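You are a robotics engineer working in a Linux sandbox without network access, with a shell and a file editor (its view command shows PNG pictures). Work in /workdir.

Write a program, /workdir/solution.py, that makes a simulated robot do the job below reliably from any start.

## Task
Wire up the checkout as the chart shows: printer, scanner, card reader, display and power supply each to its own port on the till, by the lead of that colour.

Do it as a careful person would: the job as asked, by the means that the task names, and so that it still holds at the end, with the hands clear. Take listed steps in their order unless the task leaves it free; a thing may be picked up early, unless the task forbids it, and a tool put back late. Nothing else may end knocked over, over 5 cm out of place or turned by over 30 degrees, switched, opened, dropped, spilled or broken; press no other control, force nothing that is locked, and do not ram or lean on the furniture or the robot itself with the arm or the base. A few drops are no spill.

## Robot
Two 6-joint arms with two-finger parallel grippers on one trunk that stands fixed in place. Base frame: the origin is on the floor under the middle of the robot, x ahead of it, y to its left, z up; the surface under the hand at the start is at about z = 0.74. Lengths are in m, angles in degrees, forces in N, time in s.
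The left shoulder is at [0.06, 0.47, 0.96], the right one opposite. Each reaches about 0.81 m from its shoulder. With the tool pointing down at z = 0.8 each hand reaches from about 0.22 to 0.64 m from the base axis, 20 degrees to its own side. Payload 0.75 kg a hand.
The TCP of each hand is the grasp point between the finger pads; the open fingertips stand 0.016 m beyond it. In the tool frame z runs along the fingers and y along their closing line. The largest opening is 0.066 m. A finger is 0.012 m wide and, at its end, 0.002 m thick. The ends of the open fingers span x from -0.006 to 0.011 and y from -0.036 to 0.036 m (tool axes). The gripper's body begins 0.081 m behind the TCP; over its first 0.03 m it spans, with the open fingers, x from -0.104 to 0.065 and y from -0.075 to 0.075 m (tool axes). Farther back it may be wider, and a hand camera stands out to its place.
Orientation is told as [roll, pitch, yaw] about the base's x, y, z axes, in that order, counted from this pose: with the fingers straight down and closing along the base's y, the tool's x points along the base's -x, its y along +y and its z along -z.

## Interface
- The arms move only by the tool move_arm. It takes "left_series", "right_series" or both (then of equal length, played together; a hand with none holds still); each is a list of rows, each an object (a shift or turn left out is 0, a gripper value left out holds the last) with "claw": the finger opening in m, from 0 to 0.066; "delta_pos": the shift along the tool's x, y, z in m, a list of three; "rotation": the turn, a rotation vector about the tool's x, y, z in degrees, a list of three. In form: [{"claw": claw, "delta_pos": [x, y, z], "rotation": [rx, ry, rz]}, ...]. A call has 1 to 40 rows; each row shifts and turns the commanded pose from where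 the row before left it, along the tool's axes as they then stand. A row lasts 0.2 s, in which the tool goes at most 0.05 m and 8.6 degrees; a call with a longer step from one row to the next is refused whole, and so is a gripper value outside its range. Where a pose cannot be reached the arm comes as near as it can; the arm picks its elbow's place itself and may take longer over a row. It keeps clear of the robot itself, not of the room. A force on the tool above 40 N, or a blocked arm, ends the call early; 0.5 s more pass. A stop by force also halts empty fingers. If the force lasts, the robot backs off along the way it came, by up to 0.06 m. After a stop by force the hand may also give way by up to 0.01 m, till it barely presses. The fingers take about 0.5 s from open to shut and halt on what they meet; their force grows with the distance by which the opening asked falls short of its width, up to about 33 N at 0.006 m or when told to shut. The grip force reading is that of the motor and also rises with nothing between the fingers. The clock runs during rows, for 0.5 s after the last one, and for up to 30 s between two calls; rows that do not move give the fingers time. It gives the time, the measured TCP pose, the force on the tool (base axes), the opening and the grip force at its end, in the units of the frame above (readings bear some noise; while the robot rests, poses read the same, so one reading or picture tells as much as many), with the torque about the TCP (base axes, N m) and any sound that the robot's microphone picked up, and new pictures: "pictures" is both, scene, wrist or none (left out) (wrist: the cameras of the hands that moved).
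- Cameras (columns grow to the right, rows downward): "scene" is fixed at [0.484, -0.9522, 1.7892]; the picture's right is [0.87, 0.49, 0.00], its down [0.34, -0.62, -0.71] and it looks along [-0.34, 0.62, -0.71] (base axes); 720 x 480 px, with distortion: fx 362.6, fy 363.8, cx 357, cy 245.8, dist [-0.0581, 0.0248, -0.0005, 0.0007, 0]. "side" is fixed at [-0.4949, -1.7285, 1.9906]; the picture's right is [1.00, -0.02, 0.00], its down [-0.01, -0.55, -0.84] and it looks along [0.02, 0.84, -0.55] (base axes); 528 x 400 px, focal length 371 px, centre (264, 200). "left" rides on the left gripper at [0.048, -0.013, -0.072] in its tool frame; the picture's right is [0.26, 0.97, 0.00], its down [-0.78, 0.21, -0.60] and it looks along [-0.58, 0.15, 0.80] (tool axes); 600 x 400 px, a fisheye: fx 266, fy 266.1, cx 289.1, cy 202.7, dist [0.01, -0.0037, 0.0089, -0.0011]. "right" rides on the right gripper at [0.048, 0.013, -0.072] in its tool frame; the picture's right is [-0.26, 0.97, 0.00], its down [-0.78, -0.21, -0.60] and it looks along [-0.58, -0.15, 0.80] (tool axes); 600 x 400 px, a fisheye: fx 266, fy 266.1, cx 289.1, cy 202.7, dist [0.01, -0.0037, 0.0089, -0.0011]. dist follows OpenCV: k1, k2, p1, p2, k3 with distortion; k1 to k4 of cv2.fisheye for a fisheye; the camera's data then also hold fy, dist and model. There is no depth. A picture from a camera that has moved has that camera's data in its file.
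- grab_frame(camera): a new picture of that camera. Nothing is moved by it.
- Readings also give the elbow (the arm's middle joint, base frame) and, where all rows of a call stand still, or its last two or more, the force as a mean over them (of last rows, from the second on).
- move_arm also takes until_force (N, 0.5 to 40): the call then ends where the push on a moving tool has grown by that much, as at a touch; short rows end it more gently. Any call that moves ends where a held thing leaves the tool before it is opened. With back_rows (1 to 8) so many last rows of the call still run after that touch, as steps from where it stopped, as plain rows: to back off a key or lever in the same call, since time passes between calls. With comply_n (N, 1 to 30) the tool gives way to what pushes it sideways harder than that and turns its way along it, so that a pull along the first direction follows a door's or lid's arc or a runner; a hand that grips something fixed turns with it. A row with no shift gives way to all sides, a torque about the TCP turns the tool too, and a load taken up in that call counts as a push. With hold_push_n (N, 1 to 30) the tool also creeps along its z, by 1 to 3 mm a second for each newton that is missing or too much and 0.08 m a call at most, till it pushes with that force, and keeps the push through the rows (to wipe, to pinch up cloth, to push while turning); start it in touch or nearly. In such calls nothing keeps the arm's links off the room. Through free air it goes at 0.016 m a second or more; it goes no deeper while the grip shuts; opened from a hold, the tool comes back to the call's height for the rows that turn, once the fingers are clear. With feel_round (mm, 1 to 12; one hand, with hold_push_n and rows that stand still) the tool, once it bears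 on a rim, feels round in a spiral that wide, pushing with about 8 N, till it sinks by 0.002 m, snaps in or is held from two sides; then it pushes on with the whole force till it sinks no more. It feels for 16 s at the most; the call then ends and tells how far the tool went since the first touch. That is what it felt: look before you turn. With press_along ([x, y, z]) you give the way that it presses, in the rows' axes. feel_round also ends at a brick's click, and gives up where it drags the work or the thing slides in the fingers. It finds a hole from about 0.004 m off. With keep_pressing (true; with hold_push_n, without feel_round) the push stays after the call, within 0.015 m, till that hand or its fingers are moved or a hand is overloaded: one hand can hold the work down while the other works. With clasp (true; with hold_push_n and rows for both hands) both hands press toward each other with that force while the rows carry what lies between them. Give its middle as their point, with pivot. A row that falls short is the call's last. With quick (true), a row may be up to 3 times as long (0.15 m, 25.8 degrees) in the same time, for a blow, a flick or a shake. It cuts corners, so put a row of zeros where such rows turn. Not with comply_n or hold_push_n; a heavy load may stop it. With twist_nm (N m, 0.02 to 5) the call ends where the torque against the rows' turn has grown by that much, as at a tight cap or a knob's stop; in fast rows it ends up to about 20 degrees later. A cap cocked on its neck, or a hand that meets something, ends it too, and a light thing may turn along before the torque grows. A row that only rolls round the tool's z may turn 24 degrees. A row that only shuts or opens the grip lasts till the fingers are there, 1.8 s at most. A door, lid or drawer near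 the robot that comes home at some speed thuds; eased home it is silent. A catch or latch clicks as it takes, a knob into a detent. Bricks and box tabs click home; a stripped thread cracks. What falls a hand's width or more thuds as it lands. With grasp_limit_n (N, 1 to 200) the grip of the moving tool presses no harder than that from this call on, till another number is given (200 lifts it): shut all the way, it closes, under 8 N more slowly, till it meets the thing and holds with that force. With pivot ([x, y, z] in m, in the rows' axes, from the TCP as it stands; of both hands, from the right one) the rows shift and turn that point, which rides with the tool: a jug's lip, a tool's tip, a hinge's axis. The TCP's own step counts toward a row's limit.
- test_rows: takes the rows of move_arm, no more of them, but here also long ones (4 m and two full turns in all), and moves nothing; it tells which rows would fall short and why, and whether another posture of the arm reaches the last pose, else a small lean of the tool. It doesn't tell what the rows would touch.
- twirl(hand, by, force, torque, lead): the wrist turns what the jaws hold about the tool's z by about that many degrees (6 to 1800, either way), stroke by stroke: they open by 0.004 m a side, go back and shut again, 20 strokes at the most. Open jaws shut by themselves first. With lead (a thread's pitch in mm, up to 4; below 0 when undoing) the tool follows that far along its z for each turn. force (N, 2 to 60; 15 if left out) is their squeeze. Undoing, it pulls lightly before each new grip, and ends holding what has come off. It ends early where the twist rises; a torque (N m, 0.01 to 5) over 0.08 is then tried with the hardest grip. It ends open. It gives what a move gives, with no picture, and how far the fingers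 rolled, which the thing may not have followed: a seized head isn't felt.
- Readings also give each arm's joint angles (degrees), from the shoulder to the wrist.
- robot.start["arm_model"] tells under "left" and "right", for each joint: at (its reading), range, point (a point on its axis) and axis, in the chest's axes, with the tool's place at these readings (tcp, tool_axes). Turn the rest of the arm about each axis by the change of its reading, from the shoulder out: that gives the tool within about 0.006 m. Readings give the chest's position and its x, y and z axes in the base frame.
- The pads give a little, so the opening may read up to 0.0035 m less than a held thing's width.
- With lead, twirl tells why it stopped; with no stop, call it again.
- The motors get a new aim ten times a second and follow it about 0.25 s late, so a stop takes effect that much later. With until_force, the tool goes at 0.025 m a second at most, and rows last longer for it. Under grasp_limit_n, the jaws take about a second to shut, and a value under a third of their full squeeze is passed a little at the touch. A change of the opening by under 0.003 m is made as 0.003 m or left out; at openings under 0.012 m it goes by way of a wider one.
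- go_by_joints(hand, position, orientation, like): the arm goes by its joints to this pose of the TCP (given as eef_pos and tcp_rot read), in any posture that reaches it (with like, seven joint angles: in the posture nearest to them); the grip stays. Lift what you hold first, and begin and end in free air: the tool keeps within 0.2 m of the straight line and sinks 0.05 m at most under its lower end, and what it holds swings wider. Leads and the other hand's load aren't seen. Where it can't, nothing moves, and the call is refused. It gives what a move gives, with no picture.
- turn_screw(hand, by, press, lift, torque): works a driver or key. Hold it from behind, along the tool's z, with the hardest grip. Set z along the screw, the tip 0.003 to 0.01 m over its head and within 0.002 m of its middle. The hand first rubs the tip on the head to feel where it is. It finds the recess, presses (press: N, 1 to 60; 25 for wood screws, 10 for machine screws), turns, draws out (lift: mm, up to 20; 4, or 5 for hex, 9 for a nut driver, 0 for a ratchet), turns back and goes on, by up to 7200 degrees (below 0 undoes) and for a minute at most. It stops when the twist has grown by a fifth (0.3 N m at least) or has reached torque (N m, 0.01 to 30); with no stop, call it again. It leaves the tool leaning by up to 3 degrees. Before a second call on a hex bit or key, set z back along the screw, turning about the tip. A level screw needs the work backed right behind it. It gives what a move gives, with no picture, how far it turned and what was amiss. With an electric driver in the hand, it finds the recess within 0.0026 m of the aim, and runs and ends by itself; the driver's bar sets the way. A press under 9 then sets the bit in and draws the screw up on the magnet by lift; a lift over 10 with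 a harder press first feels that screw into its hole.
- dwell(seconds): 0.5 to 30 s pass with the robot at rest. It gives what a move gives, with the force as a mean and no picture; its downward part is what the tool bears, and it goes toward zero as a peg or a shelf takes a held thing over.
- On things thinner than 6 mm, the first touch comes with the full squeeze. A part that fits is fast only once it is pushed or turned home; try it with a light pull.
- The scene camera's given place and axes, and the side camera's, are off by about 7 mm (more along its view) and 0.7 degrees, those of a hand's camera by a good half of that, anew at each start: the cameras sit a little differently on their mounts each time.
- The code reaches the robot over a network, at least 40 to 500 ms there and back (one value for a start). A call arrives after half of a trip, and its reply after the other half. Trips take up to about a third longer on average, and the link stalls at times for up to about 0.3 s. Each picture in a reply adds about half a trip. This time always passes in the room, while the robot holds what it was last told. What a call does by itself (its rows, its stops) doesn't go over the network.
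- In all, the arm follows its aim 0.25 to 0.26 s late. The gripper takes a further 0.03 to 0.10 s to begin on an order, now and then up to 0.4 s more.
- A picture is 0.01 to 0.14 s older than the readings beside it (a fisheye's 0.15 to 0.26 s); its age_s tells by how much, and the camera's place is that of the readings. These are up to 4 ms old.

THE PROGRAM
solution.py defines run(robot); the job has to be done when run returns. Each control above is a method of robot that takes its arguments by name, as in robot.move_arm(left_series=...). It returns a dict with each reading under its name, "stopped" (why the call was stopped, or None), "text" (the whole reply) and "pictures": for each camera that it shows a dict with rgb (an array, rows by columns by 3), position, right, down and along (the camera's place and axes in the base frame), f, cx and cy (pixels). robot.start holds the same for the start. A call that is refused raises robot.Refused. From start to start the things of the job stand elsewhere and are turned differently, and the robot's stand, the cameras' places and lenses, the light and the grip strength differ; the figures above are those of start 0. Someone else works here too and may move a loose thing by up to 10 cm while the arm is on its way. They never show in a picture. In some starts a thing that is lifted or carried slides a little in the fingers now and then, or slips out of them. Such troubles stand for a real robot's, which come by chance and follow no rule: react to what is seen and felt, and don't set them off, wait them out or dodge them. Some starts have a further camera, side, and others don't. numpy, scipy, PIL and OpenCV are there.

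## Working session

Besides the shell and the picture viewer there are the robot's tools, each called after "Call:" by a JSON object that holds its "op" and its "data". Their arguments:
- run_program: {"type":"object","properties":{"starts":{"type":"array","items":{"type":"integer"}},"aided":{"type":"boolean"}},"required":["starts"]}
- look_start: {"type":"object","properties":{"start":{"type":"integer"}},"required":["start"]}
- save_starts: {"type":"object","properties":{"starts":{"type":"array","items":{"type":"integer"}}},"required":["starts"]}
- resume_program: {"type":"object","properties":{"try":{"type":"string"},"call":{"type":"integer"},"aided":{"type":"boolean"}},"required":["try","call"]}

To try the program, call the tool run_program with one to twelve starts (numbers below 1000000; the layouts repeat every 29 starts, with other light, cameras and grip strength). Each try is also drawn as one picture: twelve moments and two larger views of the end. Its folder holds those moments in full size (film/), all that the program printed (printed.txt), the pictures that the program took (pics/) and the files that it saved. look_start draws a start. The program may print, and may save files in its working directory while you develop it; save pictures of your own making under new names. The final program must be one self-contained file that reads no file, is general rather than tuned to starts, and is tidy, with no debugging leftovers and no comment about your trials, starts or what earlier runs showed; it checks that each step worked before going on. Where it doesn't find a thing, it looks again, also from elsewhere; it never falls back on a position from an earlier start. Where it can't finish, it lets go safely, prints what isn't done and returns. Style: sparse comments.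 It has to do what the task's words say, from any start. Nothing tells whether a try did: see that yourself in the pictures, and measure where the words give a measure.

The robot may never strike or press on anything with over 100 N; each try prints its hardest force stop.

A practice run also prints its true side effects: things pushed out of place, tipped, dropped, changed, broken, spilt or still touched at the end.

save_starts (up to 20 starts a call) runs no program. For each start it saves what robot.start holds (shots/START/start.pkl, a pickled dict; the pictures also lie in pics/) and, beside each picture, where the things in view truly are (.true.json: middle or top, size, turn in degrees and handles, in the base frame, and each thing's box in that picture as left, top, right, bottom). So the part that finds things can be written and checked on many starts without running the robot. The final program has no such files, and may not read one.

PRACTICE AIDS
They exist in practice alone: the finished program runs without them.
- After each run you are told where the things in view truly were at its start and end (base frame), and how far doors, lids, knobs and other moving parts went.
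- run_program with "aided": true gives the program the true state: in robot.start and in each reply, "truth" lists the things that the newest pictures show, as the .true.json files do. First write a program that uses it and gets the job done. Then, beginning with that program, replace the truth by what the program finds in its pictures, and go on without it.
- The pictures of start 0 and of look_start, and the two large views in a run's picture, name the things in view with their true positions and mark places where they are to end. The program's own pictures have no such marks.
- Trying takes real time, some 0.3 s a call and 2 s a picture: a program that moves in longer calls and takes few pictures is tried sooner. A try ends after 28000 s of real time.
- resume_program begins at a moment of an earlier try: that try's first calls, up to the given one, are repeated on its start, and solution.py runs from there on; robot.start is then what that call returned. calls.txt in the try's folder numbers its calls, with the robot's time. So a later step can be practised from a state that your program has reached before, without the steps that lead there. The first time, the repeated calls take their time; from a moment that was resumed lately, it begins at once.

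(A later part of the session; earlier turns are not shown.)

```bash
cd /workdir; cat src/c_zplug.py src/d_find.py; cat tr.py x5.py rec.py build.sh
```

```text
# ---- Plugs ----

# In mm: the body's length, half width, half height and corner radius; the nose's length, half width and
# half height; the strain relief's length and end radii. A plug's frame sits at the foot of its nose, x forward.
SHAPES = {'grey': (30.3, 8.55, 5.05, 2.9, 8.8, 6.15, 1.1, 10, 4.2, 2.8),
          'red': (30.3, 8.58, 5.05, 2.9, 8.8, 6.15, 1.1, 10, 4.2, 2.8),
          'blue': (29.9, 7.5, 6.45, 2.5, 12.1, 5.95, 3.95, 10, 4.2, 2.8),
          'yellow': (30, 10.7, 5.55, 2.45, 8.6, 7.15, 1.5, 10, 4.2, 2.8),
          'black': (29.7, 5.8, 6, 2.3, 9.7, 2.6, 2.6, 10, 4.2, 2.8)}


def box_planes(centre, half):
    return np.c_[np.vstack([np.eye(3), -np.eye(3)]), np.r_[-np.add(centre, half), np.subtract(centre, half)]]


def box_outline(centre, half, radius, eye, counts):
    """Rows of (point, direction, normal) on the outline of a rounded box as seen from eye."""
    inner, rows = np.subtract(half, radius), []
    for axis, along in enumerate(np.eye(3)):
        others = [k for k in range(3) if k != axis]
        for signs in ((1, 1), (1, -1), (-1, 1), (-1, -1)):
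            middle = np.array(centre, float)
            middle[others] += inner[others] * signs
            out = unit(np.cross(along, middle - eye))
            out *= np.sign(out[others] @ signs)
            if (out[others] * signs >= 0).all():
                rows += [(middle + radius * out + along * inner[axis] * ((2 * k + 1) / counts[axis] - 1) * 0.95, along, out)
                         for k in range(counts[axis])]
    return rows


class Shape:
    def __init__(self, colour, sizes):
        self.colour = colour
        self.length, self.half_width, self.half_height, self.radius, self.nose, *rest = np.array(sizes) * MM
        self.nose_half, self.relief, self.relief_radii = rest[:2], rest[2], rest[3:]
        self.round = self.nose_half[0] == self.nose_half[1]
        self.centre, self.half = (-self.length / 2, 0, 0), np.array([self.length / 2, self.half_width, self.half_height])
        self.body = box_planes(self.centre, self.half)
        self.whole = box_planes((-0.018, 0, 0), self.half + [0.014, 0.002, 0.002])

    def outline(self, eye):
        """The plug's outline as seen from eye; the sign is -1 on the plastic and 0 on the metal."""
        body = box_outline(self.centre, self.half, self.radius, eye, (12, 8, 3))
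        nose = box_outline((self.nose / 2, 0, 0), (self.nose / 2, *self.nose_half), 0.999 * self.nose_half[0] * self.round,
                           eye, (3, 1, 0) if self.round else (4, 6, 1))
        relief = []
        for u in np.linspace(0.15, 0.85, 5):
            middle = np.array([-self.length - u * self.relief, 0, 0])
            out = unit(np.cross([1, 0, 0], middle - eye))
            relief += [(middle + s * out * np.interp(u, (0, 1), self.relief_radii), (1, 0, 0), s * out) for s in (1, -1)]
        edges = Edges([(*row, -1) for row in body + relief] + [(*row, 0) for row in nose])
        part = np.repeat([0, 1, 2], [len(body), len(relief), len(nose)])
        rays = edges.at - eye
        cone = box_planes((-self.length - self.relief, 0, 0), (self.relief, 3.6 * MM, 3 * MM))
        edges.clear = ~np.choose(part, [blocked(cone, eye, 2 * rays), blocked(self.body, eye, 2 * rays, 0.3 * MM),
                                        blocked(self.body, eye, 2 * rays, 0.1 * MM)])
        return edges


PLUGS = {colour: Shape(colour, sizes) for colour, sizes in SHAPES.items()}
TABLE_EDGE = -0.265
TABLE = lattice(np.arange(TABLE_EDGE + 0.01, -0.015, 0.006), np.arange(-0.55, 0.6, 0.006), [0])


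def table_colour(view):
    """The bare table's colour at each pixel, as a smooth field that is fitted where the table shows."""
    points = apply(inv(view.camera), TABLE)
    points = points[view.sees(points, 3 * MM) & (np.linalg.norm(points, axis=1) < 0.12 + 1.2 * view.camera[2, 3])]
    if len(points) < 20:
        return np.full(3, view.grey.mean(), np.float32)

    def terms(uv):
        u, v = np.moveaxis(uv - middle, -1, 0) / 200
        return np.stack([1 + 0 * u, u, v, u * u, u * v, v * v], -1)

    uv = view.pixels(points)
    middle, logs = uv.mean(0), np.log(sample(view.rgb, uv[:, None])[:, 0] + 1)
    fit = np.vstack([np.median(logs, 0), np.zeros((5, 3))])
    for bright, tinted in ((0.2, 0.04), (0.1, 0.02), (0.07, 0.015), (0.07, 0.015)):
        off = logs - terms(uv) @ fit
        weight = 1 / (1 + (off.mean(1) / bright) ** 2 + (off.std(1) / tinted) ** 2) ** 2
        weighted = terms(uv).T * weight
        fit = np.linalg.solve(weighted @ terms(uv) + np.diag([0, 1, 1, 2, 2, 2]), weighted @ logs)
    height, width = view.grey.shape
    grid = lattice(np.linspace(10, width - 10, 30), np.linspace(10, height - 10, 20)).clip(uv.min(0), uv.max(0))
    return cv2.resize(np.exp(terms(grid) @ fit).reshape(20, 30, 3).astype(np.float32), (width, height))


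def likeness(view, colour):
    """How much each pixel looks like a lead of this colour: about 0 for the bare table, 1 for the lead."""
    if view.relative is None:
        view.relative = view.rgb / table_colour(view)
    red, green, blue = np.moveaxis(view.relative, -1, 0)
    value = view.relative.max(-1) + 0.03
    if colour == 'grey':
        tint = cv2.GaussianBlur((blue - (red + green) / 2) / value / 0.055, (0, 0), 0.7)
        plain = np.clip((value - 0.22) / 0.12, 0, 1) * np.clip(3 - np.abs(red - green) / value / 0.03, 0, 1)
        return np.clip(np.minimum(tint, 4.5 - tint), -0.3, 1.2) * plain
    if colour == 'black':
        return np.clip((0.7 - value) / 0.25, 0, 1) * np.clip(2 - np.ptp(view.relative, axis=-1) / 0.08, 0, 1)
    lead = {'red': red - 1.6 * green, 'yellow': np.minimum(0.8 * red, green) - blue, 'blue': blue - green}[colour]
    return np.clip(lead / value / 0.3, 0, 1)


def plug_edges(view, like, edges, pose, reach, faint):
    """Like View.find_edges, for colour edges at which the likeness falls off outward."""
    uv, normal, grid, steps, _ = view.across(edges, pose, reach + 2)
    colours, alike = sample(view.rgb, grid).mean(2), sample(like, grid).mean(2)
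    rise = np.linalg.norm(colours[:, 2:] - colours[:, :-2], axis=-1)
    plastic = edges.sign[:, None] < 0
    if faint:
        rise = np.where(plastic, 0.4 * rise + 60 * (alike[:, :-2] - alike[:, 2:]), rise)
    fall = np.where(plastic, np.clip(2 * (alike[:, :-8] - alike[:, 8:]), 0, 1), 1)
    offset, strength = best_peak(rise[:, 2:-2], steps[4:-4], reach, fall)
    return uv + offset[:, None] * normal, normal, strength


def track_plug(view, like, shape, pose, spread, reaches=(5, 3, 2)):
    """Refines a plug's pose (camera frame) on its outline. Gives it, and the edges met and looked for."""
    x, middle = np.zeros(6), shift(-shape.length / 2)
    before, after = pose @ middle, inv(middle)
    for reach in reaches:
        pose = before @ twist(x * UNIT) @ after
        edges = shape.outline(inv(pose)[:3, 3])
        uv, normal, strength = plug_edges(view, like, edges, pose, reach, shape.colour == 'grey')
        visible = edges.clear & view.sees(apply(pose, edges.at), 0.2 * MM)
        use = visible & (strength > 4)
        if use.sum() < 12:
            return pose, 0, max(visible.sum(), 1)
        x, r, _ = robust_fit(
            lambda x: view.misfit(apply(before @ twist(x * UNIT) @ after, edges.at[use]), uv[use], normal[use]),
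            x, spread, max(reach / 6, 0.4))
    return before @ twist(x * UNIT) @ after, np.sum(np.abs(r) < 0.9), visible.sum()


def search_plug(view, like, shape, pose, shifts, turns):
    """Among turns (twists about its middle) and shifts of a pose (camera frame), where a plug shows best."""
    middle, best = shift(-shape.length / 2), (-np.inf, pose)
    gap = 2 * np.linalg.norm(pose[:3, 3]) / view.focal[0]
    for turn in turns:
        turned = pose @ middle @ twist(turn) @ inv(middle)
        edges = shape.outline(inv(turned)[:3, 3])
        use = edges.clear & (edges.sign < 0)
        inner, outer = (sample(like, view.pixels(apply(turned, edges.at[use] + s * edges.out[use] + shifts[:, None])))
                        for s in (-gap, gap))
        score = (inner - outer).mean(1)
        if score.max() > best[0]:
            best = score.max(), turned @ shift(*shifts[score.argmax()])
    return best


# ---- Loose plugs and cables ----

CELL = 1.5 * MM
PLACES = np.stack(np.meshgrid(np.arange(TABLE_EDGE, 0.05, CELL), np.arange(-0.555, 0.7, CELL)), -1)
BRIGHT = ('red', 'blue', 'yellow')
FAINTNESS = {'grey': 0.55}
CLEAR, DOUBTFUL = 2.2, 1.7
Found = namedtuple('Found', 'quality pose')


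def lying(shape, x, y, degrees, rolled=0, dip=0):
    """A plug that rests on the table with its middle above x, y."""
    turn = rot_z(degrees * DEG) @ rot_y(dip * DEG) @ rot_x(rolled * DEG)
    return frame(turn, (x, y, np.abs(turn[2]) @ shape.half)) @ shift(shape.length / 2)


def middle_of(shape, plug):
    return apply(plug, shape.centre)


def unrolled(plug):
    return plug @ frame(rot_x(-np.arctan2(plug[2, 1], plug[2, 2])))


def roll_of(shape, plug):
    """How far a plug is rolled from lying flat; it fits with either face up, and a round one with any."""
    period = 90 if shape.round else 180
    return (np.arctan2(plug[2, 1], plug[2, 2]) / DEG + period / 2) % period - period / 2


def on_its_side(plug):
    return bool(abs(plug[2, 2]) < 0.7)


def settle(view, like, shape, plug, spread):
    """Fits a lying plug's outline near this pose. Gives the pose, and the edges met and looked for."""
    level, steps = plug[:3, :3].T @ rot_z(heading(plug) * DEG), np.arange(-3, 3.1) * MM
    _, pose = search_plug(view, like, shape, inv(view.camera) @ plug, lattice(steps, steps, [0]) @ level.T,
                          [np.r_[0, 0, 0, level[:, 2] * a * DEG] for a in (-8, -4, 0, 4, 8)])
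    pose, met, sought = track_plug(view, like, shape, pose, np.ravel(np.reshape(spread, (2, 3)) @ np.abs(level.T)), (4, 3, 2))
    return view.camera @ pose, met, sought


def examine(view, shape, plug):
    """From a close picture: how a plug lies, also when it is rolled or dips, and how well its outline shows."""
    like, eye = likeness(view, shape.colour), view.camera[:3, 3]

    def resting(plug, rolled, dip, lift=0):
        ray, height = middle_of(shape, plug) - eye, middle_of(shape, lying(shape, 0, 0, 0, rolled, dip))[2] + lift
        return shift(z=lift) @ lying(shape, *(eye + ray * (height - eye[2]) / ray[2])[:2], heading(plug), rolled, dip)

    def showing(plug):
        pose = inv(view.camera) @ plug
        edges = shape.outline(inv(pose)[:3, 3])
        uv, normal, strength = plug_edges(view, like, edges, pose, 2, shape.colour == 'grey')
        good = strength / (strength + 4) * np.exp(-0.8 * view.misfit(apply(pose, edges.at), uv, normal) ** 2)
        visible = edges.clear & view.sees(apply(pose, edges.at), 0.2 * MM)
        return sum(weight * good[part].sum() / max(part.sum(), least) for weight, least, part in (
            (0.7, 25, visible & (edges.sign < 0)), (0.3, 4, visible & (edges.sign == 0))))

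    rolls = (-30, 0, 30) if shape.round else range(-80, 91, 20)
    starts = [resting(plug, rolled, 0) for rolled in rolls] + [resting(plug, 0, 15), resting(plug, 0, -15)]
    starts.append(resting(plug @ frame(rot_z(np.pi), (-shape.length, 0, 0)), 0, 0))
    fits = [settle(view, like, shape, start, (2, 2, 2, 5, 3, 3))[0] for start in starts]
    plug = max(fits, key=lambda fit: showing(fit) - 0.02 * abs(np.sin(roll_of(shape, fit) * DEG)))
    lift = middle_of(shape, plug)[2] - np.abs(plug[2, :3]) @ shape.half
    return resting(plug, roll_of(shape, plug), -np.arcsin(plug[2, 0]) / DEG, max(lift - 3 * MM, 0)), showing(plug)


def turned(points, degrees):
    """Level points turned by each of these angles."""
    return (points @ [1, 1j] * np.exp(1j * DEG * np.asarray(degrees))[..., None])[..., None].view(float)


def read_map(image, places, corner=PLACES[0, 0], outside=0):
    return sample(np.pad(image, 1, constant_values=outside), np.atleast_2d((places[..., :2] - corner) / CELL) + 1)


def in_device(shape, plug):
    x, y, _ = apply(plug, lattice([-shape.length, 0], [-5 * MM, 5 * MM], [0])).T[:, :, None]
    return np.any((x > DEVICES[:, 0] + 2 * MM) & (np.abs(y - DEVICES[:, 1]) < DEVICES[:, 2] - 2 * MM))


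def same_plug(shape, a, b):
    along, across, _ = np.abs(apply(inv(frame(rot_z(heading(a) * DEG), middle_of(shape, a))), middle_of(shape, b)))
    return along < 26 * MM and across < shape.half_width + 2 * MM


def distinct(shape, plugs):
    kept = []
    for plug in sorted(plugs, key=lambda plug: -plug.quality):
        if not any(same_plug(shape, other.pose, plug.pose) for other in kept):
            kept.append(plug)
    return kept


class Ground:
    """A picture laid flat on the table: where it is in sight, and how much each place looks like each lead."""

    def __init__(self, view, solids):
        self.view, eye = view, view.camera[:3, 3]
        self.rows = np.abs(PLACES[:, 0, 1] - eye[1]) < 0.21
        self.places = PLACES[self.rows]
        x, y = np.moveaxis(self.places, -1, 0)
        points = np.stack([x, y, 4 * MM + 0 * x], -1)
        in_camera = apply(inv(view.camera), points)
        seen = view.sees(in_camera[::2, ::2]) & (np.linalg.norm(in_camera[::2, ::2], axis=-1) < 0.03 + 1.4 * eye[2])
        for solid in solids:
            seen &= ~blocked(solid, eye, points[::2, ::2] - eye, 1.5 * MM)
        self.seen = cv2.resize(seen.astype(np.float32), x.shape[::-1], interpolation=cv2.INTER_NEAREST)
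        self.alike = {colour: likeness(view, colour) for colour in PLUGS}
        self.leads = {colour: sample(like, view.pixels(in_camera)).clip(0, 1) * self.seen for colour, like in self.alike.items()}
        self.leads['grey'] *= (1 - cv2.dilate(self.leads['blue'], np.ones((3, 3)))) * (1 - self.leads['black'])
        self.leads['black'][x > -6 * MM] = 0

    def shown(self, colour, places, unseen):
        """How much these places look like the lead; where they are hidden, also by another lead, the value unseen."""
        seen = self.seen * np.min([1 - self.leads[other] for other in BRIGHT if other != colour], 0)
        return read_map(self.leads[colour] * seen + unseen * (1 - seen), places, self.places[0, 0], unseen)

    def shape_score(self, shape, middles, headings, half_width):
        """How much a body with a tail and bare surroundings shows at each middle (rows) and heading (columns)."""
        def mean(xs, ys, unseen):
            zone = turned(lattice(np.multiply(xs, MM), ys), headings)
            return self.shown(shape.colour, middles[:, None, None] + zone, unseen).mean(-1)

        inner, outer = half_width - 2 * MM, half_width + np.array([3, 4.5]) * MM
        body = [mean(np.add(x, (-3, 0, 3)), (-inner, 0, inner), 0.45) for x in (-9, 0, 9)]
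        flanks = [mean(np.arange(-12, 13, 4), side * outer, 0.3) for side in (1, -1)]
        front = mean((20, 23, 26), np.array([-4, 0, 4]) * MM, 0.2)
        shoulders = mean((-20, -23, -26), np.array([-6.5, 6.5]) * MM, 0.2)
        tail = mean((-17, -20, -23, -26, -29), [0], 0.6)
        return (0.5 * (np.min(body, 0) + np.mean(body, 0)) - 0.4 * np.min(flanks, 0) - 0.15 * np.max(flanks, 0)
                - 0.35 * front - 0.2 * shoulders + 0.35 * tail)

    def looks(self, shape, plug):
        """How much the picture shows an even top, a metal nose and a tail of the lead's colour at this pose."""
        view, side, faint = self.view, on_its_side(plug), FAINTNESS.get(shape.colour, 0)
        level = inv(view.camera) @ frame(rot_z(heading(plug) * DEG) @ rot_y(-np.arcsin(plug[2, 0])), plug[:3, 3])
        middle = np.array([-1, 0, 1]) * MM
        top, nose, tail = (view.pixels(apply(level, lattice(np.multiply(xs, MM), ys, [z])))[:, None] for xs, ys, z in (
            (np.arange(-27, -2, 2), np.linspace(-1, 1, 5) * (shape.half[1 + side] - 2.8 * MM), shape.half[2 - side]),
            ((4, 6, 8), middle, shape.nose_half[1 - side]), ((-33, -36, -39), middle, 2.5 * MM)))
        light = np.log(sample(view.relative, top).max(-1) + 0.03)
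        glint = np.log(sample(view.relative, nose).max() + 0.03) - light.mean()
        top, nose, tail = (sample(self.alike[shape.colour], uv).clip(0, 1).mean() for uv in (top, nose, tail))
        looks = 0.5 * top + 0.3 * tail - 0.3 * nose - min(light.std(), 0.3) - (0.05 + 0.4 * faint) * side
        if shape.colour == 'black':
            looks += 0.5 * min(glint - 0.6, 0) + 0.5 * min(light.mean() + 1.15, 0) - light.std()
        return looks + faint

    def plugs(self, shape):
        """The plugs of this colour that lie in the picture; a clear one has a quality of about 2.7."""
        blob = cv2.GaussianBlur(self.leads[shape.colour], (0, 0), 2.2)
        middles = self.places[(blob > 0.42) & (self.places[..., 0] < 0.03)][:3000]
        headings, found, give = np.arange(0, 360, 12), [], 0.15 / self.view.camera[2, 3]
        if not len(middles):
            return found
        scores = np.max([self.shape_score(shape, middles, headings, half) for half in shape.half[1:]], 0)
        for _ in range(8):
            i, j = np.unravel_index(scores.argmax(), scores.shape)
            if scores[i, j] < 0.7 - FAINTNESS.get(shape.colour, 0) / 4:
                break
            for rolled in (0,) if shape.round else (0, 90):
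                plug, met, sought = settle(self.view, self.alike[shape.colour], shape,
                                           lying(shape, *middles[i], headings[j], rolled), (3, 3, 0.6 * give, 2 * give, give, 4))
                found.append(Found(met / max(sought, 35) + scores[i, j] + self.looks(shape, plug), plug))
            along, across = np.abs(turned(middles - middles[i], -headings[j])).T
            scores[np.ix_((along < 10 * MM) & (across < 6 * MM), np.abs(wrap(headings - headings[j])) < 50)] = 0
        return distinct(shape, [plug for plug in found if plug.quality > 1.5 and not in_device(shape, plug.pose)])


class Table:
    """What was last seen on the table: a map of each lead, and its loose plugs."""

    def __init__(self):
        self.leads = {colour: np.zeros(PLACES.shape[:2], np.float32) for colour in PLUGS}
        self.plugs, self.doubts = {colour: [] for colour in PLUGS}, {colour: [] for colour in PLUGS}

    def update(self, ground):
        for colour, shape in PLUGS.items():
            self.leads[colour][ground.rows] += ground.seen * (ground.leads[colour] - self.leads[colour][ground.rows])
            new = [Found(quality - 0.3 * sum(same_plug(shape, pose, other) for other in self.doubts[colour]), pose)
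                   for quality, pose in ground.plugs(shape)]
            spine = lattice(np.linspace(-0.04, 0.01, 6), [-0.006, 0.006], [0])
            old = [plug for plug in self.plugs[colour]
                   if read_map(ground.seen, apply(plug.pose, spine), ground.places[0, 0]).min() < 0.5]
            self.plugs[colour] = distinct(shape, new + old)

    def forget(self, pose):
        for plugs in self.plugs.values():
            plugs[:] = [plug for plug in plugs if np.linalg.norm((plug.pose - pose)[:2, 3]) > 0.01]

    def doubt(self, colour, pose):
        """What looks like a plug there counts for less from now on."""
        self.doubts[colour].append(pose)
        self.forget(pose)

    def taken(self, *but):
        """A map of the places on which a lead lies."""
        return np.max([np.clip(2 * lead - 0.5, 0, 1) for colour, lead in self.leads.items() if colour not in but], 0)

    def strands(self, colour):
        """Places on the middle line of a lead's cable, and its headings there."""
        lead = cv2.GaussianBlur(self.leads[colour], (0, 0), 1.5)
        xx, yy, xy = (cv2.GaussianBlur(cv2.Sobel(lead, -1, *order) / 4, (0, 0), 1.5) for order in ((2, 0), (0, 2), (1, 1)))
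        ridge = np.hypot(xx - yy, 2 * xy)
        thin = cv2.blur(lead, (11, 11)) < 0.75 * lead
        on = thin & (xx + yy < -0.03) & (ridge > -0.7 * (xx + yy)) & (lead > 0.85 * cv2.dilate(lead, np.ones((3, 3))))
        on &= PLACES[..., 0] < -0.02
        return PLACES[on], 0.5 * np.arctan2(2 * xy, xx - yy)[on] / DEG
from core import *
import pickle,sys,re,os
np.set_printoptions(precision=1,suppress=True,linewidth=250)
def load(d): return pickle.load(open(d+'/log.pkl','rb')), pickle.load(open(d+'/trace.pkl','rb'))
def RL(p): r=roll_of(PLUGS['red'],p); return f'r{r:.0f}' if abs(r)>9 else ''
def P(p): return f'({p[0,3]*1000:.0f},{p[1,3]*1000:.0f},{heading(p):.0f}{RL(p)})'
def H(h): return f'{h[0]},{h[1]:.0f}'+(',T' if h[2] else '')+(f',a{h[3]*1000:.0f}' if len(h)>3 and h[3] else '')
def short(s):
    for k,v in (('does not lie','moved'),('get down','high'),('cannot be taken','cannot'),('between the fingers','noshow'),('do not hold','grip'),('in the fingers','inhand'),('not go in','NOTIN'),('halfway','HALF'),('in reach','noreach'),('blocked','blocked'),('force on the tool','force'),('left the','slipped'),('leaves','slipped')):
        if k in s: return ('r:' if s.startswith('recover') else '')+(v if 'shifted' not in s else 'shifted')
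    return s[:90]
if __name__=='__main__':
  show=sys.argv[1]
  for d in sys.argv[2:]:
    d,*rng=d.split(':'); a,b=map(int,rng) if rng else (0,99999)
    T=pickle.load(open(d+'/trace.pkl','rb')); line=''; i=0; print('\n=====',d,[t for t in T if t[0]=='cal'][0][1][:3,3]*1000,[t[2] for t in T if t[:2]==('info','order')],end=' ')
    for t in T:
        if t[0]=='view': i=t[3]
        if t[0]=='step': i=t[2]
        if not a<=i<=b: continue
        w=''
        if t[0]=='plan':
            kind='' if t[7] is None else 'tug' if t[6]=='cable' else 'rel'
            w=(f'\n#{t[8]} {kind}{t[1]} {t[3][0]}{H(t[2])} {t[4]:.1f} {P(t[5])}'+(f'->{t[7][:2,3]*1000}{hand_angles(t[7])[1]:.0f}' if kind else '') if 'v' in show else f'| #{t[8]} {kind}{t[1]}{"S" if on_its_side(t[5]) else ""}')
        if t[0]=='replan': w=(f'>{t[2][0]}{H(t[1])} {t[3]:.1f} {P(t[4])}' if 'v' in show else RL(t[4]))+('' if (t[5] is None)==(kind=='') else ' REL' if kind=='' else ' DIR')
        if t[0]=='view' and t[1]=='close' and 'c' in show: w=f'c{t[8]:.2f}'
        if t[0]=='grasp' and 'g' in show: w=f'g{t[1][:3]}{"C" if t[2] else ""}'
        if t[0]=='opening' and ('o' in show or abs(t[1]-t[2]+.001)>.0009 and abs(t[1]-lo)>.0005): w=f'o{(t[1]-t[2])*1000:.1f}'
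        if t[0]=='opening': lo=t[1]
        if t[0]=='plan': lo=9
        if t[0]=='align' and 'h' in show: w=f'A{t[1][:3]}{t[2]}/{t[3]}'
        if t[0]=='view' and t[1]=='hand' and 'h' in show: w=f'H{t[8]}/{t[9]}'
        if t[0]=='view' and t[1]=='stuck': w='x'+(f'#{i}' if 'v' in show else '')
        if t[0]=='trouble': w=short(t[2])
        if t[0]=='seated': w='OK'
        if t[0]=='info' and t[1]!='order': w=short(str(t[1:]))
        if t[0]=='step' and t[1] in show:
            e=t[4]; w=f'{t[1]}{e[0]:.1f},{e[1]:.1f},{e[2]:.1f}'+(f'({t[5][0]:.0f},{t[5][1]:.0f},{t[5][2]:.0f}|{np.linalg.norm(t[3]):.0f})'+('!' if 'snap' in t[7] else '') if t[1]=='p' else '')
        if w: print(w,end=' ')


LIMIT = 1100
G1, G2, K, B, Y, R = [(0, 1), (2, 1)], [(2, 1), (0, 1)], [(6, 1), (9, 1)], [(7, 1), (4, 1)], [(5, -1), (8, 1)], [(1, 1), (3, 1)]
ORDERS = [G1 + K + B + Y + R, K + R + G1 + B + Y, R + G2 + B + K + Y]
_plain = run
def run(robot):
    n = int(robot.start['left_eef_pos'][0] * 1e4 + robot.start['right_eef_pos'][1] * 1e4) % 3
    ORDER[:] = ORDERS[n]; TRACE.append(('info', 'order', n))
    _plain(robot)


import pickle as _pk
TRACE = []
LOG = []
class Rec:
    def __init__(s,r): s.r=r; s.start=r.start; s.Refused=r.Refused; s.log=LOG; LOG.append(('start',{},r.start))
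    def __getattr__(s,n):
        def f(**k):
            o=getattr(s.r,n)(**k); s.log.append((n,k,o)); return o
        return f
def note(tag, view, *more):
    view.truth = LOG[-1][2].get('truth', [])
    TRACE.append(('view', tag, view.arm.name, len(LOG) - 1, view.camera, view.opening, *more)); return view
def step(tag, arm, *more):
    TRACE.append(('step', tag, len(LOG) - 1, arm.force, *more))
_run=run
def run(robot):
    r=Rec(robot)
    try: _run(r)
    finally:
        _pk.dump(r.log,open('log.pkl','wb')); _pk.dump(globals().get('TRACE'),open('trace.pkl','wb'))
#!/bin/bash
cd /workdir; cat src/[a-z]_*.py "$@" > solution.py; cat src/[a-z]_*.py > core.py; echo "TRACE=[]" >> core.py; python -m py_compile solution.py
```

```bash
cd /workdir; cat src/a_geom.py src/b_view.py src/c_row.py
```

```text
"""Wires up the checkout: each lead is found, taken by its plugs and pushed into its two sockets.

All places are kept in the frame of the row of devices: its origin is on the table below the till's
middle port, x goes into the devices, y to the left and z up. The hand cameras measure that frame.
"""
from collections import namedtuple
from itertools import combinations, product

import cv2
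import numpy as np
from scipy.optimize import least_squares
from scipy.spatial import ConvexHull
from scipy.spatial.transform import Rotation

MM, DEG = 1e-3, np.pi / 180
UNIT = np.array([MM] * 3 + [DEG] * 3)
DOWN = np.diag([-1.0, 1.0, -1.0])


# ---- Geometry ----

def frame(rotation=np.eye(3), position=(0, 0, 0)):
    pose = np.eye(4)
    pose[:3, :3], pose[:3, 3] = rotation, position
    return pose


def shift(x=0, y=0, z=0):
    return frame(position=(x, y, z))


def rot_x(a):
    c, s = np.cos(a), np.sin(a)
    return np.array([[1, 0, 0], [0, c, -s], [0, s, c]])


def rot_y(a):
    c, s = np.cos(a), np.sin(a)
    return np.array([[c, 0, s], [0, 1, 0], [-s, 0, c]])


def rot_z(a):
    c, s = np.cos(a), np.sin(a)
    return np.array([[c, -s, 0], [s, c, 0], [0, 0, 1]])


def twist(v):
    return frame(cv2.Rodrigues(np.array(v[3:6], float))[0], v[:3])


def untwist(pose):
    return np.r_[pose[:3, 3], Rotation.from_matrix(pose[:3, :3]).as_rotvec()]


def inv(pose):
    return frame(pose[:3, :3].T, -pose[:3, :3].T @ pose[:3, 3])


def apply(pose, points):
    return np.asarray(points) @ pose[:3, :3].T + pose[:3, 3]


def unit(v):
    return v / (np.linalg.norm(v, axis=-1, keepdims=True) + 1e-12)


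def orthonormal(columns):
    u, _, vt = np.linalg.svd(np.array(columns, float).T)
    return u @ vt


def hand_pose(position, pitch=0, yaw=0, lean=0):
    return frame(rot_z(yaw * DEG) @ rot_x(lean * DEG) @ rot_y(pitch * DEG) @ DOWN, position)


def hand_angles(pose):
    """The pitch, yaw and lean of hand_pose."""
    return Rotation.from_matrix(pose[:3, :3] @ DOWN).as_euler('ZXY', degrees=True)[[2, 0, 1]]


def heading(pose):
    return np.arctan2(pose[1, 0], pose[0, 0]) / DEG


def wrap(degrees):
    return (degrees + 180) % 360 - 180


def between(a, b, u):
    turn = untwist(inv(a) @ b) * [0, 0, 0, u, u, u]
    return frame((a @ twist(turn))[:3, :3], a[:3, 3] + u * (b[:3, 3] - a[:3, 3]))


def lattice(*axes):
    return np.stack(np.meshgrid(*axes), -1).reshape(-1, len(axes))


def linearise(f, n):
    r = f(np.zeros(n))
    return r, np.stack([(f(step) - r) / 1e-3 for step in np.eye(n) * 1e-3], 1)


# ---- Kinematics (base frame; side is +1 for the left arm, -1 for the right) ----

UPPER_ARM, FOREARM, HAND = np.array([0.0596, 0, 0.3]), 0.3, 0.1998
LIMITS = np.array([[-175, -104, 2, -175, -105, -175], [175, 70, 178, 175, 126, 175]]) * DEG


def chain(side, q):
    """The tool's pose, and a point on each joint's axis with the axis."""
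    shoulder = np.array([0.06, 0.47 * side, 0.96])
    r1 = rot_z(-side * q[0])
    r3 = r1 @ rot_y(q[1] + q[2])
    r4 = r3 @ rot_z(-side * q[3])
    r6 = r4 @ rot_y(q[4]) @ rot_z(-side * q[5])
    elbow = shoulder + r1 @ rot_y(q[1]) @ UPPER_ARM
    wrist = elbow + r3[:, 2] * FOREARM
    axes = [[0, 0, -side], r1[:, 1], r1[:, 1], -side * r3[:, 2], r4[:, 1], -side * r6[:, 2]]
    return frame(r6, wrist + r6[:, 2] * HAND), np.array([shoulder] * 2 + [elbow] + [wrist] * 3), np.array(axes)


def forward(side, q):
    return chain(side, q)[0]


def inverse(side, pose):
    """Joint angles for a pose; beyond its reach the arm is stretched toward it."""
    w = pose[:3, 3] - pose[:3, 2] * HAND - [0.06, 0.47 * side, 0.96]
    upper, bend = np.linalg.norm(UPPER_ARM), np.arctan2(UPPER_ARM[0], UPPER_ARM[2])
    elbow = np.arccos(np.clip((w @ w - upper ** 2 - FOREARM ** 2) / (2 * upper * FOREARM), -1, 1))
    azimuth = np.arctan2(w[1], w[0])
    q2 = np.arctan2(np.hypot(w[0], w[1]), w[2]) - bend
    q2 -= np.arctan2(FOREARM * np.sin(elbow), upper + FOREARM * np.cos(elbow))
    m = (rot_z(azimuth) @ rot_y(q2 + elbow + bend)).T @ pose[:3, :3]
    return np.array([-side * azimuth, q2, elbow + bend, -side * np.arctan2(m[1, 2], m[0, 2]),
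                     np.arccos(np.clip(m[2, 2], -1, 1)), -side * np.arctan2(m[2, 1], -m[2, 0])])


def jacobian(side, q, point):
    _, on_axis, axes = chain(side, q)
    return np.vstack([np.cross(axes, point - on_axis).T, axes.T])


def weight_torques(side, q):
    tool, on_axis, axes = chain(side, q)
    shoulder, elbow, wrist = on_axis[1:4]
    links = [(0.8, 0.3 * shoulder + 0.7 * elbow, 2), (0.7, 0.4 * elbow + 0.6 * wrist, 3),
             (0.65, wrist + 0.09 * tool[:3, 2] - 0.013 * tool[:3, 0], 6)]
    return sum(np.sum(np.cross(at - on_axis, [0, 0, -9.81 * mass]) * axes, 1) * (np.arange(6) < joints)
               for mass, at, joints in links)


# ---- Pictures ----

def sample(image, uv):
    grid = uv.astype(np.float32).reshape(uv.shape[0], -1, 2)
    values = cv2.remap(image, grid, None, cv2.INTER_LINEAR, borderMode=cv2.BORDER_REPLICATE)
    return values.reshape(uv.shape[:-1] + image.shape[2:])


def blocked(planes, eye, rays, margin=0.0):
    """Which segments from eye to eye + ray pass through the convex solid with these planes."""
    slope = rays @ planes[:, :3].T
    at = (margin - planes[:, :3] @ eye - planes[:, 3]) / np.where(np.abs(slope) < 1e-12, 1e-12, slope)
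    return np.where(slope < 0, at, 0).max(-1, initial=0) < np.where(slope > 0, at, 1).min(-1, initial=1)


# One finger in the tool frame (mm), with y counted from its pad.
BLADE = [(-0.65, 0, 15.3), (9, 0, 15.3), (8.6, 1.5, 16), (-0.65, 1.5, 15.3), (-26.1, 7, -54),
         (18, 21.8, -30), (18, 5, -30), (-24, 27, -54), (15, 7, -54)]
KNUCKLE = [(x, y, z) for y in (8, 29) for x, z in ((18, -32), (25, -39), (27, -50), (19, -90), (-24, -90), (-24, -52))]
FINGER = [ConvexHull(np.array(part) * MM).equations for part in (BLADE, KNUCKLE)]
FINGER_EDGES = [((-0.65, -0.09, 15.2), (-26.1, 6.98, -54), (-1, -1, 0), np.linspace(0.03, 0.9, 24)),
                ((-0.65, -0.09, 15.2), (11, 0.08, 15.47), (0, -1, 1), np.linspace(0.2, 0.8, 5)),
                ((8.6, 0.96, 17.5), (18, 21.75, -30), (1, 1, 1), np.linspace(0.04, 0.6, 16))]


def best_peak(rise, steps, reach, trust=1.0):
    """The place and height of each row's best peak, favouring the middle."""
    a, b, c = rise[:, :-2], rise[:, 1:-1], rise[:, 2:]
    height = ((b >= a) & (b >= c)) * b * trust
    pick = np.arange(len(rise)), np.argmax(height * np.exp(-0.5 * (steps / reach) ** 2), 1)
    a, b, c = a[pick], b[pick], c[pick]
    return steps[pick[1]] + 0.5 * np.clip(0.5 * (a - c) / np.minimum(a - 2 * b + c, -1e-6), -1, 1), height[pick]


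class Edges:
    """Points on edges, each with the edge's direction, its outward normal and the sign of its contrast."""

    def __init__(self, rows):
        self.at, self.along, self.out, self.sign = (np.array(column, float) for column in zip(*rows))


class View:
    """A hand camera's picture with the arm's state; camera is its pose in the row's frame."""

    def __init__(self, picture, arm):
        self.rgb = cv2.GaussianBlur(picture['rgb'].astype(np.float32), (0, 0), 0.7)
        self.grey, self.relative = self.rgb.mean(2), None
        self.focal = np.array([picture['f'], picture['fy']])
        self.centre = np.array([picture['cx'], picture['cy']])
        self.lens = picture['dist']
        self.arm, self.q, self.reading, self.opening = arm, arm.q, arm.reading, arm.opening
        self.camera = arm.pose() @ arm.mount

    def pixels(self, points):
        radius = np.hypot(points[..., 0], points[..., 1]) + 1e-12
        angle = np.arctan2(radius, points[..., 2])
        a2, k = angle * angle, self.lens
        bent = angle * (1 + a2 * (k[0] + a2 * (k[1] + a2 * (k[2] + a2 * k[3]))))
        return points[..., :2] * (bent / radius)[..., None] * self.focal + self.centre

    def framed(self, uv, margin=6):
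        inside = (uv > margin).all(-1) & (uv < np.array(self.grey.shape[::-1]) - 1 - margin).all(-1)
        return inside & (np.linalg.norm(uv - self.centre, axis=-1) < 290)

    def sees(self, points, margin=1.2 * MM):
        """Which points (camera frame) are in the picture and not behind a finger."""
        seen = self.framed(self.pixels(points))
        rays = points @ self.arm.mount[:3, :3].T
        for mirror in ([1, 1, 1], [1, -1, 1]):
            for part in FINGER:
                seen &= ~blocked(part, self.arm.mount[:3, 3] * mirror - [0, self.opening / 2, 0], rays * mirror, margin)
        return seen

    def across(self, edges, pose, reach):
        """For a model at pose (camera frame): its pixels, normals, search lines, their steps, and pixels per mm."""
        uv = self.pixels(apply(pose, edges.at))
        along = unit(self.pixels(apply(pose, edges.at + 1e-4 * edges.along)) - uv)
        normal = along[:, ::-1] * [1, -1]
        scale = np.sum(normal * (self.pixels(apply(pose, edges.at + MM * edges.out)) - uv), 1)
        normal *= np.sign(scale)[:, None]
        steps = np.arange(-reach, reach + 0.01, 0.5)
        grid = uv[:, None, None] + steps[:, None, None] * normal[:, None, None] + [[-1], [0], [1]] * along[:, None, None]
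        return uv, normal, grid, steps, np.abs(scale)

    def find_edges(self, edges, pose, reach):
        """Where the model's edges are found in the picture, their normals, strengths and pixels per mm."""
        uv, normal, grid, steps, scale = self.across(edges, pose, reach + 1)
        profile = sample(self.grey, grid).mean(2)
        offset, strength = best_peak((profile[:, 2:] - profile[:, :-2]) * edges.sign[:, None], steps[2:-2], reach)
        return uv + offset[:, None] * normal, normal, strength, scale

    def misfit(self, points, found, normal):
        return np.sum((self.pixels(points) - found) * normal, 1)


def robust_fit(residuals, x, spread, scale):
    """Gauss-Newton steps with Cauchy weights and a prior about zero. Gives x, the misfits and their information."""
    for _ in range(4):
        r, jac = linearise(lambda d: residuals(x + d), len(x))
        weighted = jac.T / (scale ** 2 + r ** 2)
        x = x - np.linalg.solve(weighted @ jac + np.diag(spread ** -2.0), weighted @ r + x / spread ** 2)
    return x, residuals(x), weighted @ jac


def fit_mount(views, guess):
    """The camera's true place on the hand, from the outlines of the fingers."""
    models = [Edges([((np.add(a, np.subtract(b, a) * u) * MM + [0, view.opening / 2, 0]) * mirror,
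                      unit(np.subtract(b, a)) * mirror, np.multiply(out, mirror), 1)
                     for mirror in ([1, 1, 1], [1, -1, 1]) for a, b, out, us in FINGER_EDGES for u in us])
              for view in views]
    x = np.zeros(6)
    for reach in (30, 20, 12, 8, 5, 3, 3):
        found = []
        for view, edges in zip(views, models):
            uv, normal, strength, _ = view.find_edges(edges, inv(guess @ twist(x * UNIT)), reach)
            far_side = (edges.at[:, 1] * guess[1, 3] > 0) & (edges.out[:, 0] <= 0) & (view.opening < 0.03)
            use = (strength > 8) & view.framed(uv) & ~far_side
            found.append((view, edges.at[use], uv[use], normal[use]))
        x, r, _ = robust_fit(lambda x: np.concatenate([view.misfit(apply(inv(guess @ twist(x * UNIT)), at), uv, normal)
                                                       for view, at, uv, normal in found]),
                             x, np.array([2.5, 2.5, 5, 0.3, 0.3, 0.3]), max(reach / 10, 0.3))
    return guess @ twist(x * UNIT), np.sum(np.abs(r) < 0.5) / sum(len(edges.at) for edges in models)


# ---- The row of devices ----

# The sockets from left to right (printer, scanner, the till's five, card reader, display, power supply),
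# each with the lead that the chart gives it.
SOCKET_Y = np.array([345, 195, 90, 45, 0, -45, -90, -185, -290, -385]) * MM
SOCKET_LEAD = ['grey', 'red', 'grey', 'red', 'blue', 'yellow', 'black', 'blue', 'yellow', 'black']
SOCKET_Z = 40 * MM
PALE_DEVICES = (0, 8)
HOLE = {'grey': (6.72, 2.88), 'red': (6.72, 2.88), 'blue': (6.62, 4.53), 'yellow': (7.63, 2.88), 'black': (3.06, 3.06)}
DARK_FEET = ((195, 33), (0, 118), (-185, 35), (-385, 28))


def row_edges():
    rows = []
    for k, y in enumerate(SOCKET_Y / MM):
        plate, (a, b) = 1 if k in PALE_DEVICES else -1, HOLE[SOCKET_LEAD[k]]
        for s in (1, -1):
            rows += [((0, y + u, 40.1 + 9.65 * s), (0, 1, 0), (0, 0, s), plate) for u in np.linspace(-12, 12, 7)]
            rows += [((0, y + 15.1 * s, 40 + u), (0, 0, 1), (0, s, 0), plate) for u in (-6, -2, 2, 6)]
            if a > b:
                rows += [((0, y + u * a, 40 + b * s), (0, 1, 0), (0, 0, s), 1) for u in (-0.45, 0, 0.45)]
                rows += [((0, y + a * s, 40), (0, 0, 1), (0, s, 0), 1)]
            else:
                rows += [((0, y + a * s * c, 40 + a * s * n), (0, -n, c), (0, s * c, s * n), 1)
                         for c, n in ((1, 0), (0.707, 0.707), (0, 1), (-0.707, 0.707))]
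    for y, half in DARK_FEET:
        rows += [((1.6, y + u, 1), (0, 1, 0), (0, 0, -1), 1) for u in np.linspace(6 - half, half - 6, half // 5)]
    return Edges([(np.array(at) * MM, *rest) for at, *rest in rows])


ROW = row_edges()


def track_row(view, camera, spread, reaches, hidden=None):
    """Refines the camera's pose on the row's edges. Gives it, its information, and the edges met and looked for."""
    x = np.zeros(6)
    for reach in reaches:
        to_camera = inv(camera @ twist(x * UNIT))
        uv, normal, strength, scale = view.find_edges(ROW, to_camera, reach)
        visible = view.sees(apply(to_camera, ROW.at)) & (scale > 0.55)
        if hidden:
            visible &= ~hidden(apply(to_camera, ROW.at))
        use = visible & (strength > 3)
        if use.sum() < 12:
            return camera, np.zeros((6, 6)), 0, max(visible.sum(), 1)
        x, r, information = robust_fit(
            lambda x: view.misfit(apply(inv(camera @ twist(x * UNIT)), ROW.at[use]), uv[use], normal[use]),
            x, spread, max(reach / 8, 0.25))
    return camera @ twist(x * UNIT), information, np.sum(np.abs(r) < 0.6), visible.sum()


def search_row(view, camera, span):
    """The shift of the camera, within span (mm), at which the row's edges show best."""
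    use = view.sees(apply(inv(camera), ROW.at))
    if use.sum() < 12:
        return camera
    axes = [np.arange(-s, s + 0.1, step) * MM for s, step in zip(span, (3, 1.5, 1.5))]
    shifts = np.stack(np.meshgrid(*axes), -1).reshape(-1, 1, 3)
    a, b = (sample(view.grey, view.pixels(apply(inv(camera), ROW.at[use] + s * ROW.out[use] - shifts)))
            for s in (1.3 * MM, -1.3 * MM))
    score = np.tanh((a - b) * ROW.sign[use] / (0.15 * (a + b) + 2)).sum(1)
    return shift(*shifts[score.argmax(), 0]) @ camera


def plate_peaks(view):
    """Likely socket plates: their (y, z) on the assumed front of the row, their pixels and their scores."""
    y, z = np.meshgrid(view.camera[1, 3] + 0.3 - np.arange(600) * MM, 0.12 - np.arange(170) * MM)
    points = apply(inv(view.camera), np.stack([0 * y, y, z], -1))
    uv = view.pixels(points)
    image = np.log(sample(view.grey, uv) + 8)
    best = np.full(image.shape, -1, np.float32)
    for size in (0.68, 0.76, 0.85, 0.95, 1.07, 1.2, 1.35, 1.5):
        a, b = int(21 * size), int(15 * size)
        u, v = np.abs(np.meshgrid(np.arange(-a, a + 1) / size, np.arange(-b, b + 1) / size))
        plate = cv2.GaussianBlur(((u < 15) & (v < 10)) - 0.7 * ((u < 5.5) & (v < 2.8)), (0, 0), 1)
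        padded = cv2.copyMakeBorder(image, b, b, a, a, cv2.BORDER_REPLICATE)
        best = np.maximum(best, cv2.matchTemplate(padded, plate.astype(np.float32), cv2.TM_CCOEFF_NORMED))
    window = np.ones((15, 25))
    best[cv2.erode(view.sees(points).astype(np.uint8), window) == 0] = -1
    i, j = np.nonzero((best == cv2.dilate(best, window)) & (best > 0.5))
    top = np.argsort(-best[i, j])[:14]
    i, j = i[top], j[top]
    return np.c_[y[i, j], z[i, j]], uv[i, j], best[i, j]


def lock_row(view):
    """The camera's pose from the plates in a picture of the till, when the row's place is only roughly known."""
    places, uv, scores = plate_peaks(view)
    places = places - [view.camera[1, 3], 0]
    matches = {}
    for three in combinations(np.argsort(-places[:, 0]), 3):
        y, z = places[list(three)].T
        gaps = -np.diff(y)
        if gaps.min() < 0.025 or gaps.max() > 0.075 or abs(z[1] - np.interp(-y[1], -y[::2], z[::2])) > 0.003:
            continue
        for first in (2, 3, 4):
            pairs = dict(zip(range(first, first + 3), three))
            for grown in (0.06, 0.11, 0.16):
                known, (y, z) = SOCKET_Y[list(pairs)], places[list(pairs.values())].T
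                terms = np.vstack([np.c_[known, np.ones(len(y)), -known * y], [0, 0, 0.0015]])
                h = np.linalg.lstsq(terms, np.r_[y, 0], rcond=None)[0]
                want_y = (h[0] * SOCKET_Y + h[1]) / (1 + h[2] * SOCKET_Y)
                want_z = np.c_[want_y, np.ones(10)] @ np.linalg.lstsq(np.c_[y, np.ones(len(y))], z, rcond=None)[0]
                for k in set(range(10)) - set(pairs) - set(PALE_DEVICES):
                    gap = np.abs(known - SOCKET_Y[k]).min()
                    off = np.hypot(places[:, 0] - want_y[k], 1.5 * (places[:, 1] - want_z[k]))
                    if gap < grown and off.min() < 0.003 + 0.1 * gap:
                        pairs[k] = off.argmin()
            matches[tuple(sorted(pairs.items()))] = scores[list(pairs.values())].sum()
    best = None, 0
    for pairs in sorted(matches, key=matches.get)[-3:]:
        sockets, peaks = np.array(pairs).T
        points = np.c_[0 * sockets, SOCKET_Y[sockets], SOCKET_Z + 0 * sockets]
        start = view.camera[:3, 3] * [1, 0, 1] + [0, np.mean(SOCKET_Y[sockets] - places[peaks, 0]), 0]

        def camera(x):
            return frame((twist(x) @ view.camera)[:3, :3], start + x[:3])

        fit = least_squares(lambda x: np.r_[(view.pixels(apply(inv(camera(x)), points)) - uv[peaks]).ravel(),
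                                            x / [0.05, 0.1, 0.008, 0.07, 0.06, 0.08]], np.zeros(6))
        pose, _, met, sought = track_row(view, camera(fit.x), np.array([15.0] * 3 + [4] * 3), (4, 3, 2))
        if met > max(best[1], 0.75 * sought, 110):
            best = pose, met
    return best[0]
```

```bash
cd /workdir; python tr.py v runs/016_start5[5-8]
```

```text
===== runs/016_start55 [492.   37.8 738.1] [2] 
#55 1 l-25,0 1.0 (-64,252,54) >l-25,0 0.9 (-65,254,54) OK 
#94 3 l-25,0 1.0 (-105,290,48) >l-25,0 1.0 (-105,293,49) x#126 OK 
#157 rel2 r-25,-0 -0.1 (-94,-427,-88)->[-121.3 -117.7]-60 >r-25,-1 -0.1 (-95,-428,-90) 
#176 rel2 r-25,0 -0.0 (-137,-404,-92)->[-121.3 -117.7]-60 >r-25,0 -0.0 (-139,-405,-92) 
#193 2 l-30,0,a-5 -0.0 (-77,-145,-69) >l-35,0,a-5 -0.1 (-76,-148,-70) x#241 x#276 force x#309 force x#344 inhand 
#367 2 l-25,0,a-5 0.4 (-139,99,20) >l-25,20,a-5 0.2 (-135,103,17r20) o0.6 grip 
#391 2 l-30,0,a-5 0.9 (-139,106,21) >l-25,21,a-5 0.2 (-133,110,24r21) o1.2 grip 
#410 tug2 r-12,0 1.6 (-88,-90,-61)->[-199.2  -30.5]-30 
#433 0 l-15,0 0.7 (-101,-98,-77) >l-20,0,a-5 0.3 (-101,-95,-69) OK 
#487 7 r-25,0 1.0 (-277,-133,156) moved 
#510 rel7 l-25,2 -0.3 (-199,233,93r-88)->[-160.    27.3]90 >l-25,1 -0.3 (-199,236,93r-82) o-3.1 noreach noreach noreach noreach noreach noreach noreach noreach noreach 
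===== runs/016_start56 [493.9  40.2 737.1] [0] 
#56 rel0 r-25,0 -0.1 (-152,-403,-91)->[-121.3  -87.7]-60 >r-25,-2 -0.1 (-153,-406,-95) 
#81 0 l-15,6 0.6 (-134,-99,-130) >l-15,10 0.7 (-140,-111,-129r10) force x#120 force x#156 force x#198 force x#229 force x#261 force x#305 NOTIN 
#332 0 l-15,0 0.7 (-90,-44,-126) >l-15,6 0.7 (-90,-46,-125) x#364 shifted 
#390 0 l-10,0 0.0 (-116,340,-10) >l-12,-27 -0.3 (-113,336,-5r55) REL o-8.1 
#418 0 l-10,0,a-5 0.6 (-109,34,-30) >l-12,-13 -0.4 (-107,29,-29r57) REL o-8.1 
#445 0 l-15,0 0.8 (-89,268,17) >l-15,0 0.8 (-89,269,16) x#486 x#515 OK 
#551 rel2 l-12,1,a8 -0.8 (-92,36,-42)->[-112.3   -4.5]-30 >l-12,-6,a8 -1.4 (-93,35,-43r68) o-8.1 
#567 2 l-15,0 0.9 (-105,20,-54) >l-25,-20 -0.5 (-104,17,-54r63) REL o-8.1 
#586 2 l-20,0,a5 0.6 (-77,21,-45) >l-12,-6,a8 -0.7 (-79,20,-47r63) REL o-8.1 
#601 2 l-15,0 0.9 (-104,21,-56) >l-25,-13 -0.4 (-104,18,-55r65) REL o-8.1 
#620 2 l-20,0 0.9 (-74,16,-45) >l-12,-6,a8 -0.5 (-75,16,-46r68) REL o-6.9 o-7.5 
===== runs/016_start57 [494.9  89.4 738.9] [1] 
#53 6 l-25,0 0.8 (-74,120,97) >l-25,0 0.7 (-74,120,97) OK 
#93 9 r-30,0 0.5 (-105,15,95) >r-30,0 0.5 (-104,18,96) OK 
#135 1 l-25,0,a-5 0.6 (-46,357,64) >l-30,0 0.4 (-46,359,64) force x#173 shifted 
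#195 1 l-15,0 0.9 (-84,376,68) >l-20,0 0.9 (-83,375,68) OK 
#233 3 l-10,0 0.8 (-63,255,10) >l-15,-31 0.6 (-63,255,10r-31) OK 
#274 rel0 r-25,0,a-8 -0.5 (-77,-361,-66)->[-145.3 -140.8]-60 >r-25,-2,a8 -0.4 (-76,-363,-66) 
#291 0 l-10,0,a-5 0.6 (-120,-147,-27) >l-15,-6 0.6 (-124,-148,-28) o0.5 grip 
#314 0 l-15,0 0.7 (-123,-155,-32) >l-15,-6 0.7 (-123,-148,-28) o0.5 grip 
#348 rel0 r-25,0 -0.2 (-165,-356,-86)->[-162.7  -90. ]-0 >r-25,-2 -0.2 (-164,-359,-86) 
#372 0 l-15,0 0.8 (-124,-87,30) >l-10,0,a-5 0.7 (-131,-91,30) OK 
#428 tug2 l-12,0 1.4 (-176,33,-51)->[-80.  209.1]-90 o-1.9 
#444 2 l-25,6,a5 -0.2 (-115,203,120) moved 
#452 2 l-15,6,a5 0.0 (-114,204,127) >l-25,-2,a5 0.0 (-117,209,108) shifted 
#491 rel2 l-12,-0,a8 -0.6 (-103,93,-43)->[-80.  111.1]-90 moved 
#513 tug2 l0,0 1.5 (-71,258,-88)->[-100.   415.8]-90 o-2.6 
#539 tug2 l0,0,T 1.1 (-112,189,151)->[-140.   385.8]-90 
#560 rel7 l-25,1 -0.0 (-74,-19,-26)->[-142.3  -31.3]30 >l-25,3 -0.0 (-73,-18,-26) 
#577 7 r-25,9 0.6 (-119,-30,-17) >r-25,9 0.5 (-117,-30,-18) OK 
#626 rel4 l-25,6 -0.6 (-230,139,82)->[-101.3   27.7]60 >l-25,7 -0.7 (-230,140,83) 
#641 4 l-25,0 1.0 (-94,42,60) >l-25,0 0.7 (-94,43,60) OK 
#681 5 l-35,0 0.8 (-210,70,-91) >l-35,0 0.9 (-209,69,-91) OK 
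===== runs/016_start58 [498.6  36.  737.5] [1] 
#55 6 r-25,-17 0.5 (-82,37,117) >l-25,10,T -0.1 (-83,37,118r10) REL 
#78 6 r-25,0 0.8 (-118,18,117) >r-25,0 0.8 (-119,19,117) OK 
#119 9 r-15,-17 0.1 (-114,70,111) >r-25,-9 0.0 (-114,70,111) OK 
#162 1 l-10,-10 0.3 (-77,376,115) >l-15,-10,a5 0.3 (-79,376,115) force x#202 force x#239 x#265 x#296 x#328 force x#362 NOTIN 
#380 1 l-25,0 1.0 (-98,260,80) >l-25,0 1.0 (-99,263,80) force x#427 OK 
#457 3 l-30,0 0.9 (-82,259,12) >l-30,-3 0.6 (-80,260,12r-13) OK 
#503 rel0 r-25,7 -0.1 (-40,-276,-62)->[-121.3  -87.7]-60 >r-25,7 -0.3 (-39,-277,-61) 
#526 0 l-15,6 0.6 (-158,-112,-120) >l-15,18 0.8 (-158,-115,-118r18) force x#566 o-17.1 grip 
#600 0 l-25,6 0.2 (-58,-116,-70) >r-35,-1,a8 -0.4 (-54,-117,-54r-15) REL o-17.1 grip 
#639 0 l-25,0,a5 0.1 (-61,-115,-61) >r-12,-2 -0.1 (-58,-120,-58) REL 
#678 0 l-15,0 1.0 (-116,-75,-60) >l-15,6 0.9 (-114,-75,-61) OK 
#742 tug2 l-12,0 -2.0 (-187,-126,-27)->[-159.5   29.2]-60 moved 
#761 tug2 r-12,0 -0.3 (-149,-131,174)->[-159.5    0.8]60 moved 
```

```bash
cd /workdir; python tr.py vhpge runs/016_start56:81:240 runs/016_start58:162:460; cat tx.py
```

```text
===== runs/016_start56 [493.9  40.2 737.1] [0] import pickle,sys,numpy as np
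d=sys.argv[1]; L=pickle.load(open(d+'/log.pkl','rb'))
for i in sys.argv[2:]:
    n,k,o=L[int(i)]; arm='left' if 'left_series' in k else 'right'
    t=[l for l in o['text'].split('\n') if not l.startswith(('left','right','chest','head','time','truth'))]
    print(i,n,len(k.get(arm+'_series',[])),o['time_s'],arm,o[arm+'_eef_pos'],o[arm+'_tcp_rot'],o[arm+'_wrist_force'],o[arm+'_joint angles'],o[arm+'_opening'],' '.join(t)[:400])Traceback (most recent call last):
  File "/workdir/tr.py", line 25, in <module>
    if t[0]=='replan': w=(f'>{t[2][0]}{H(t[1])} {t[3]:.1f} {P(t[4])}' if 'v' in show else RL(t[4]))+('' if (t[5] is None)==(kind=='') else ' REL' if kind=='' else ' DIR')
                                                                                                                            ^^^^
NameError: name 'kind' is not defined
```

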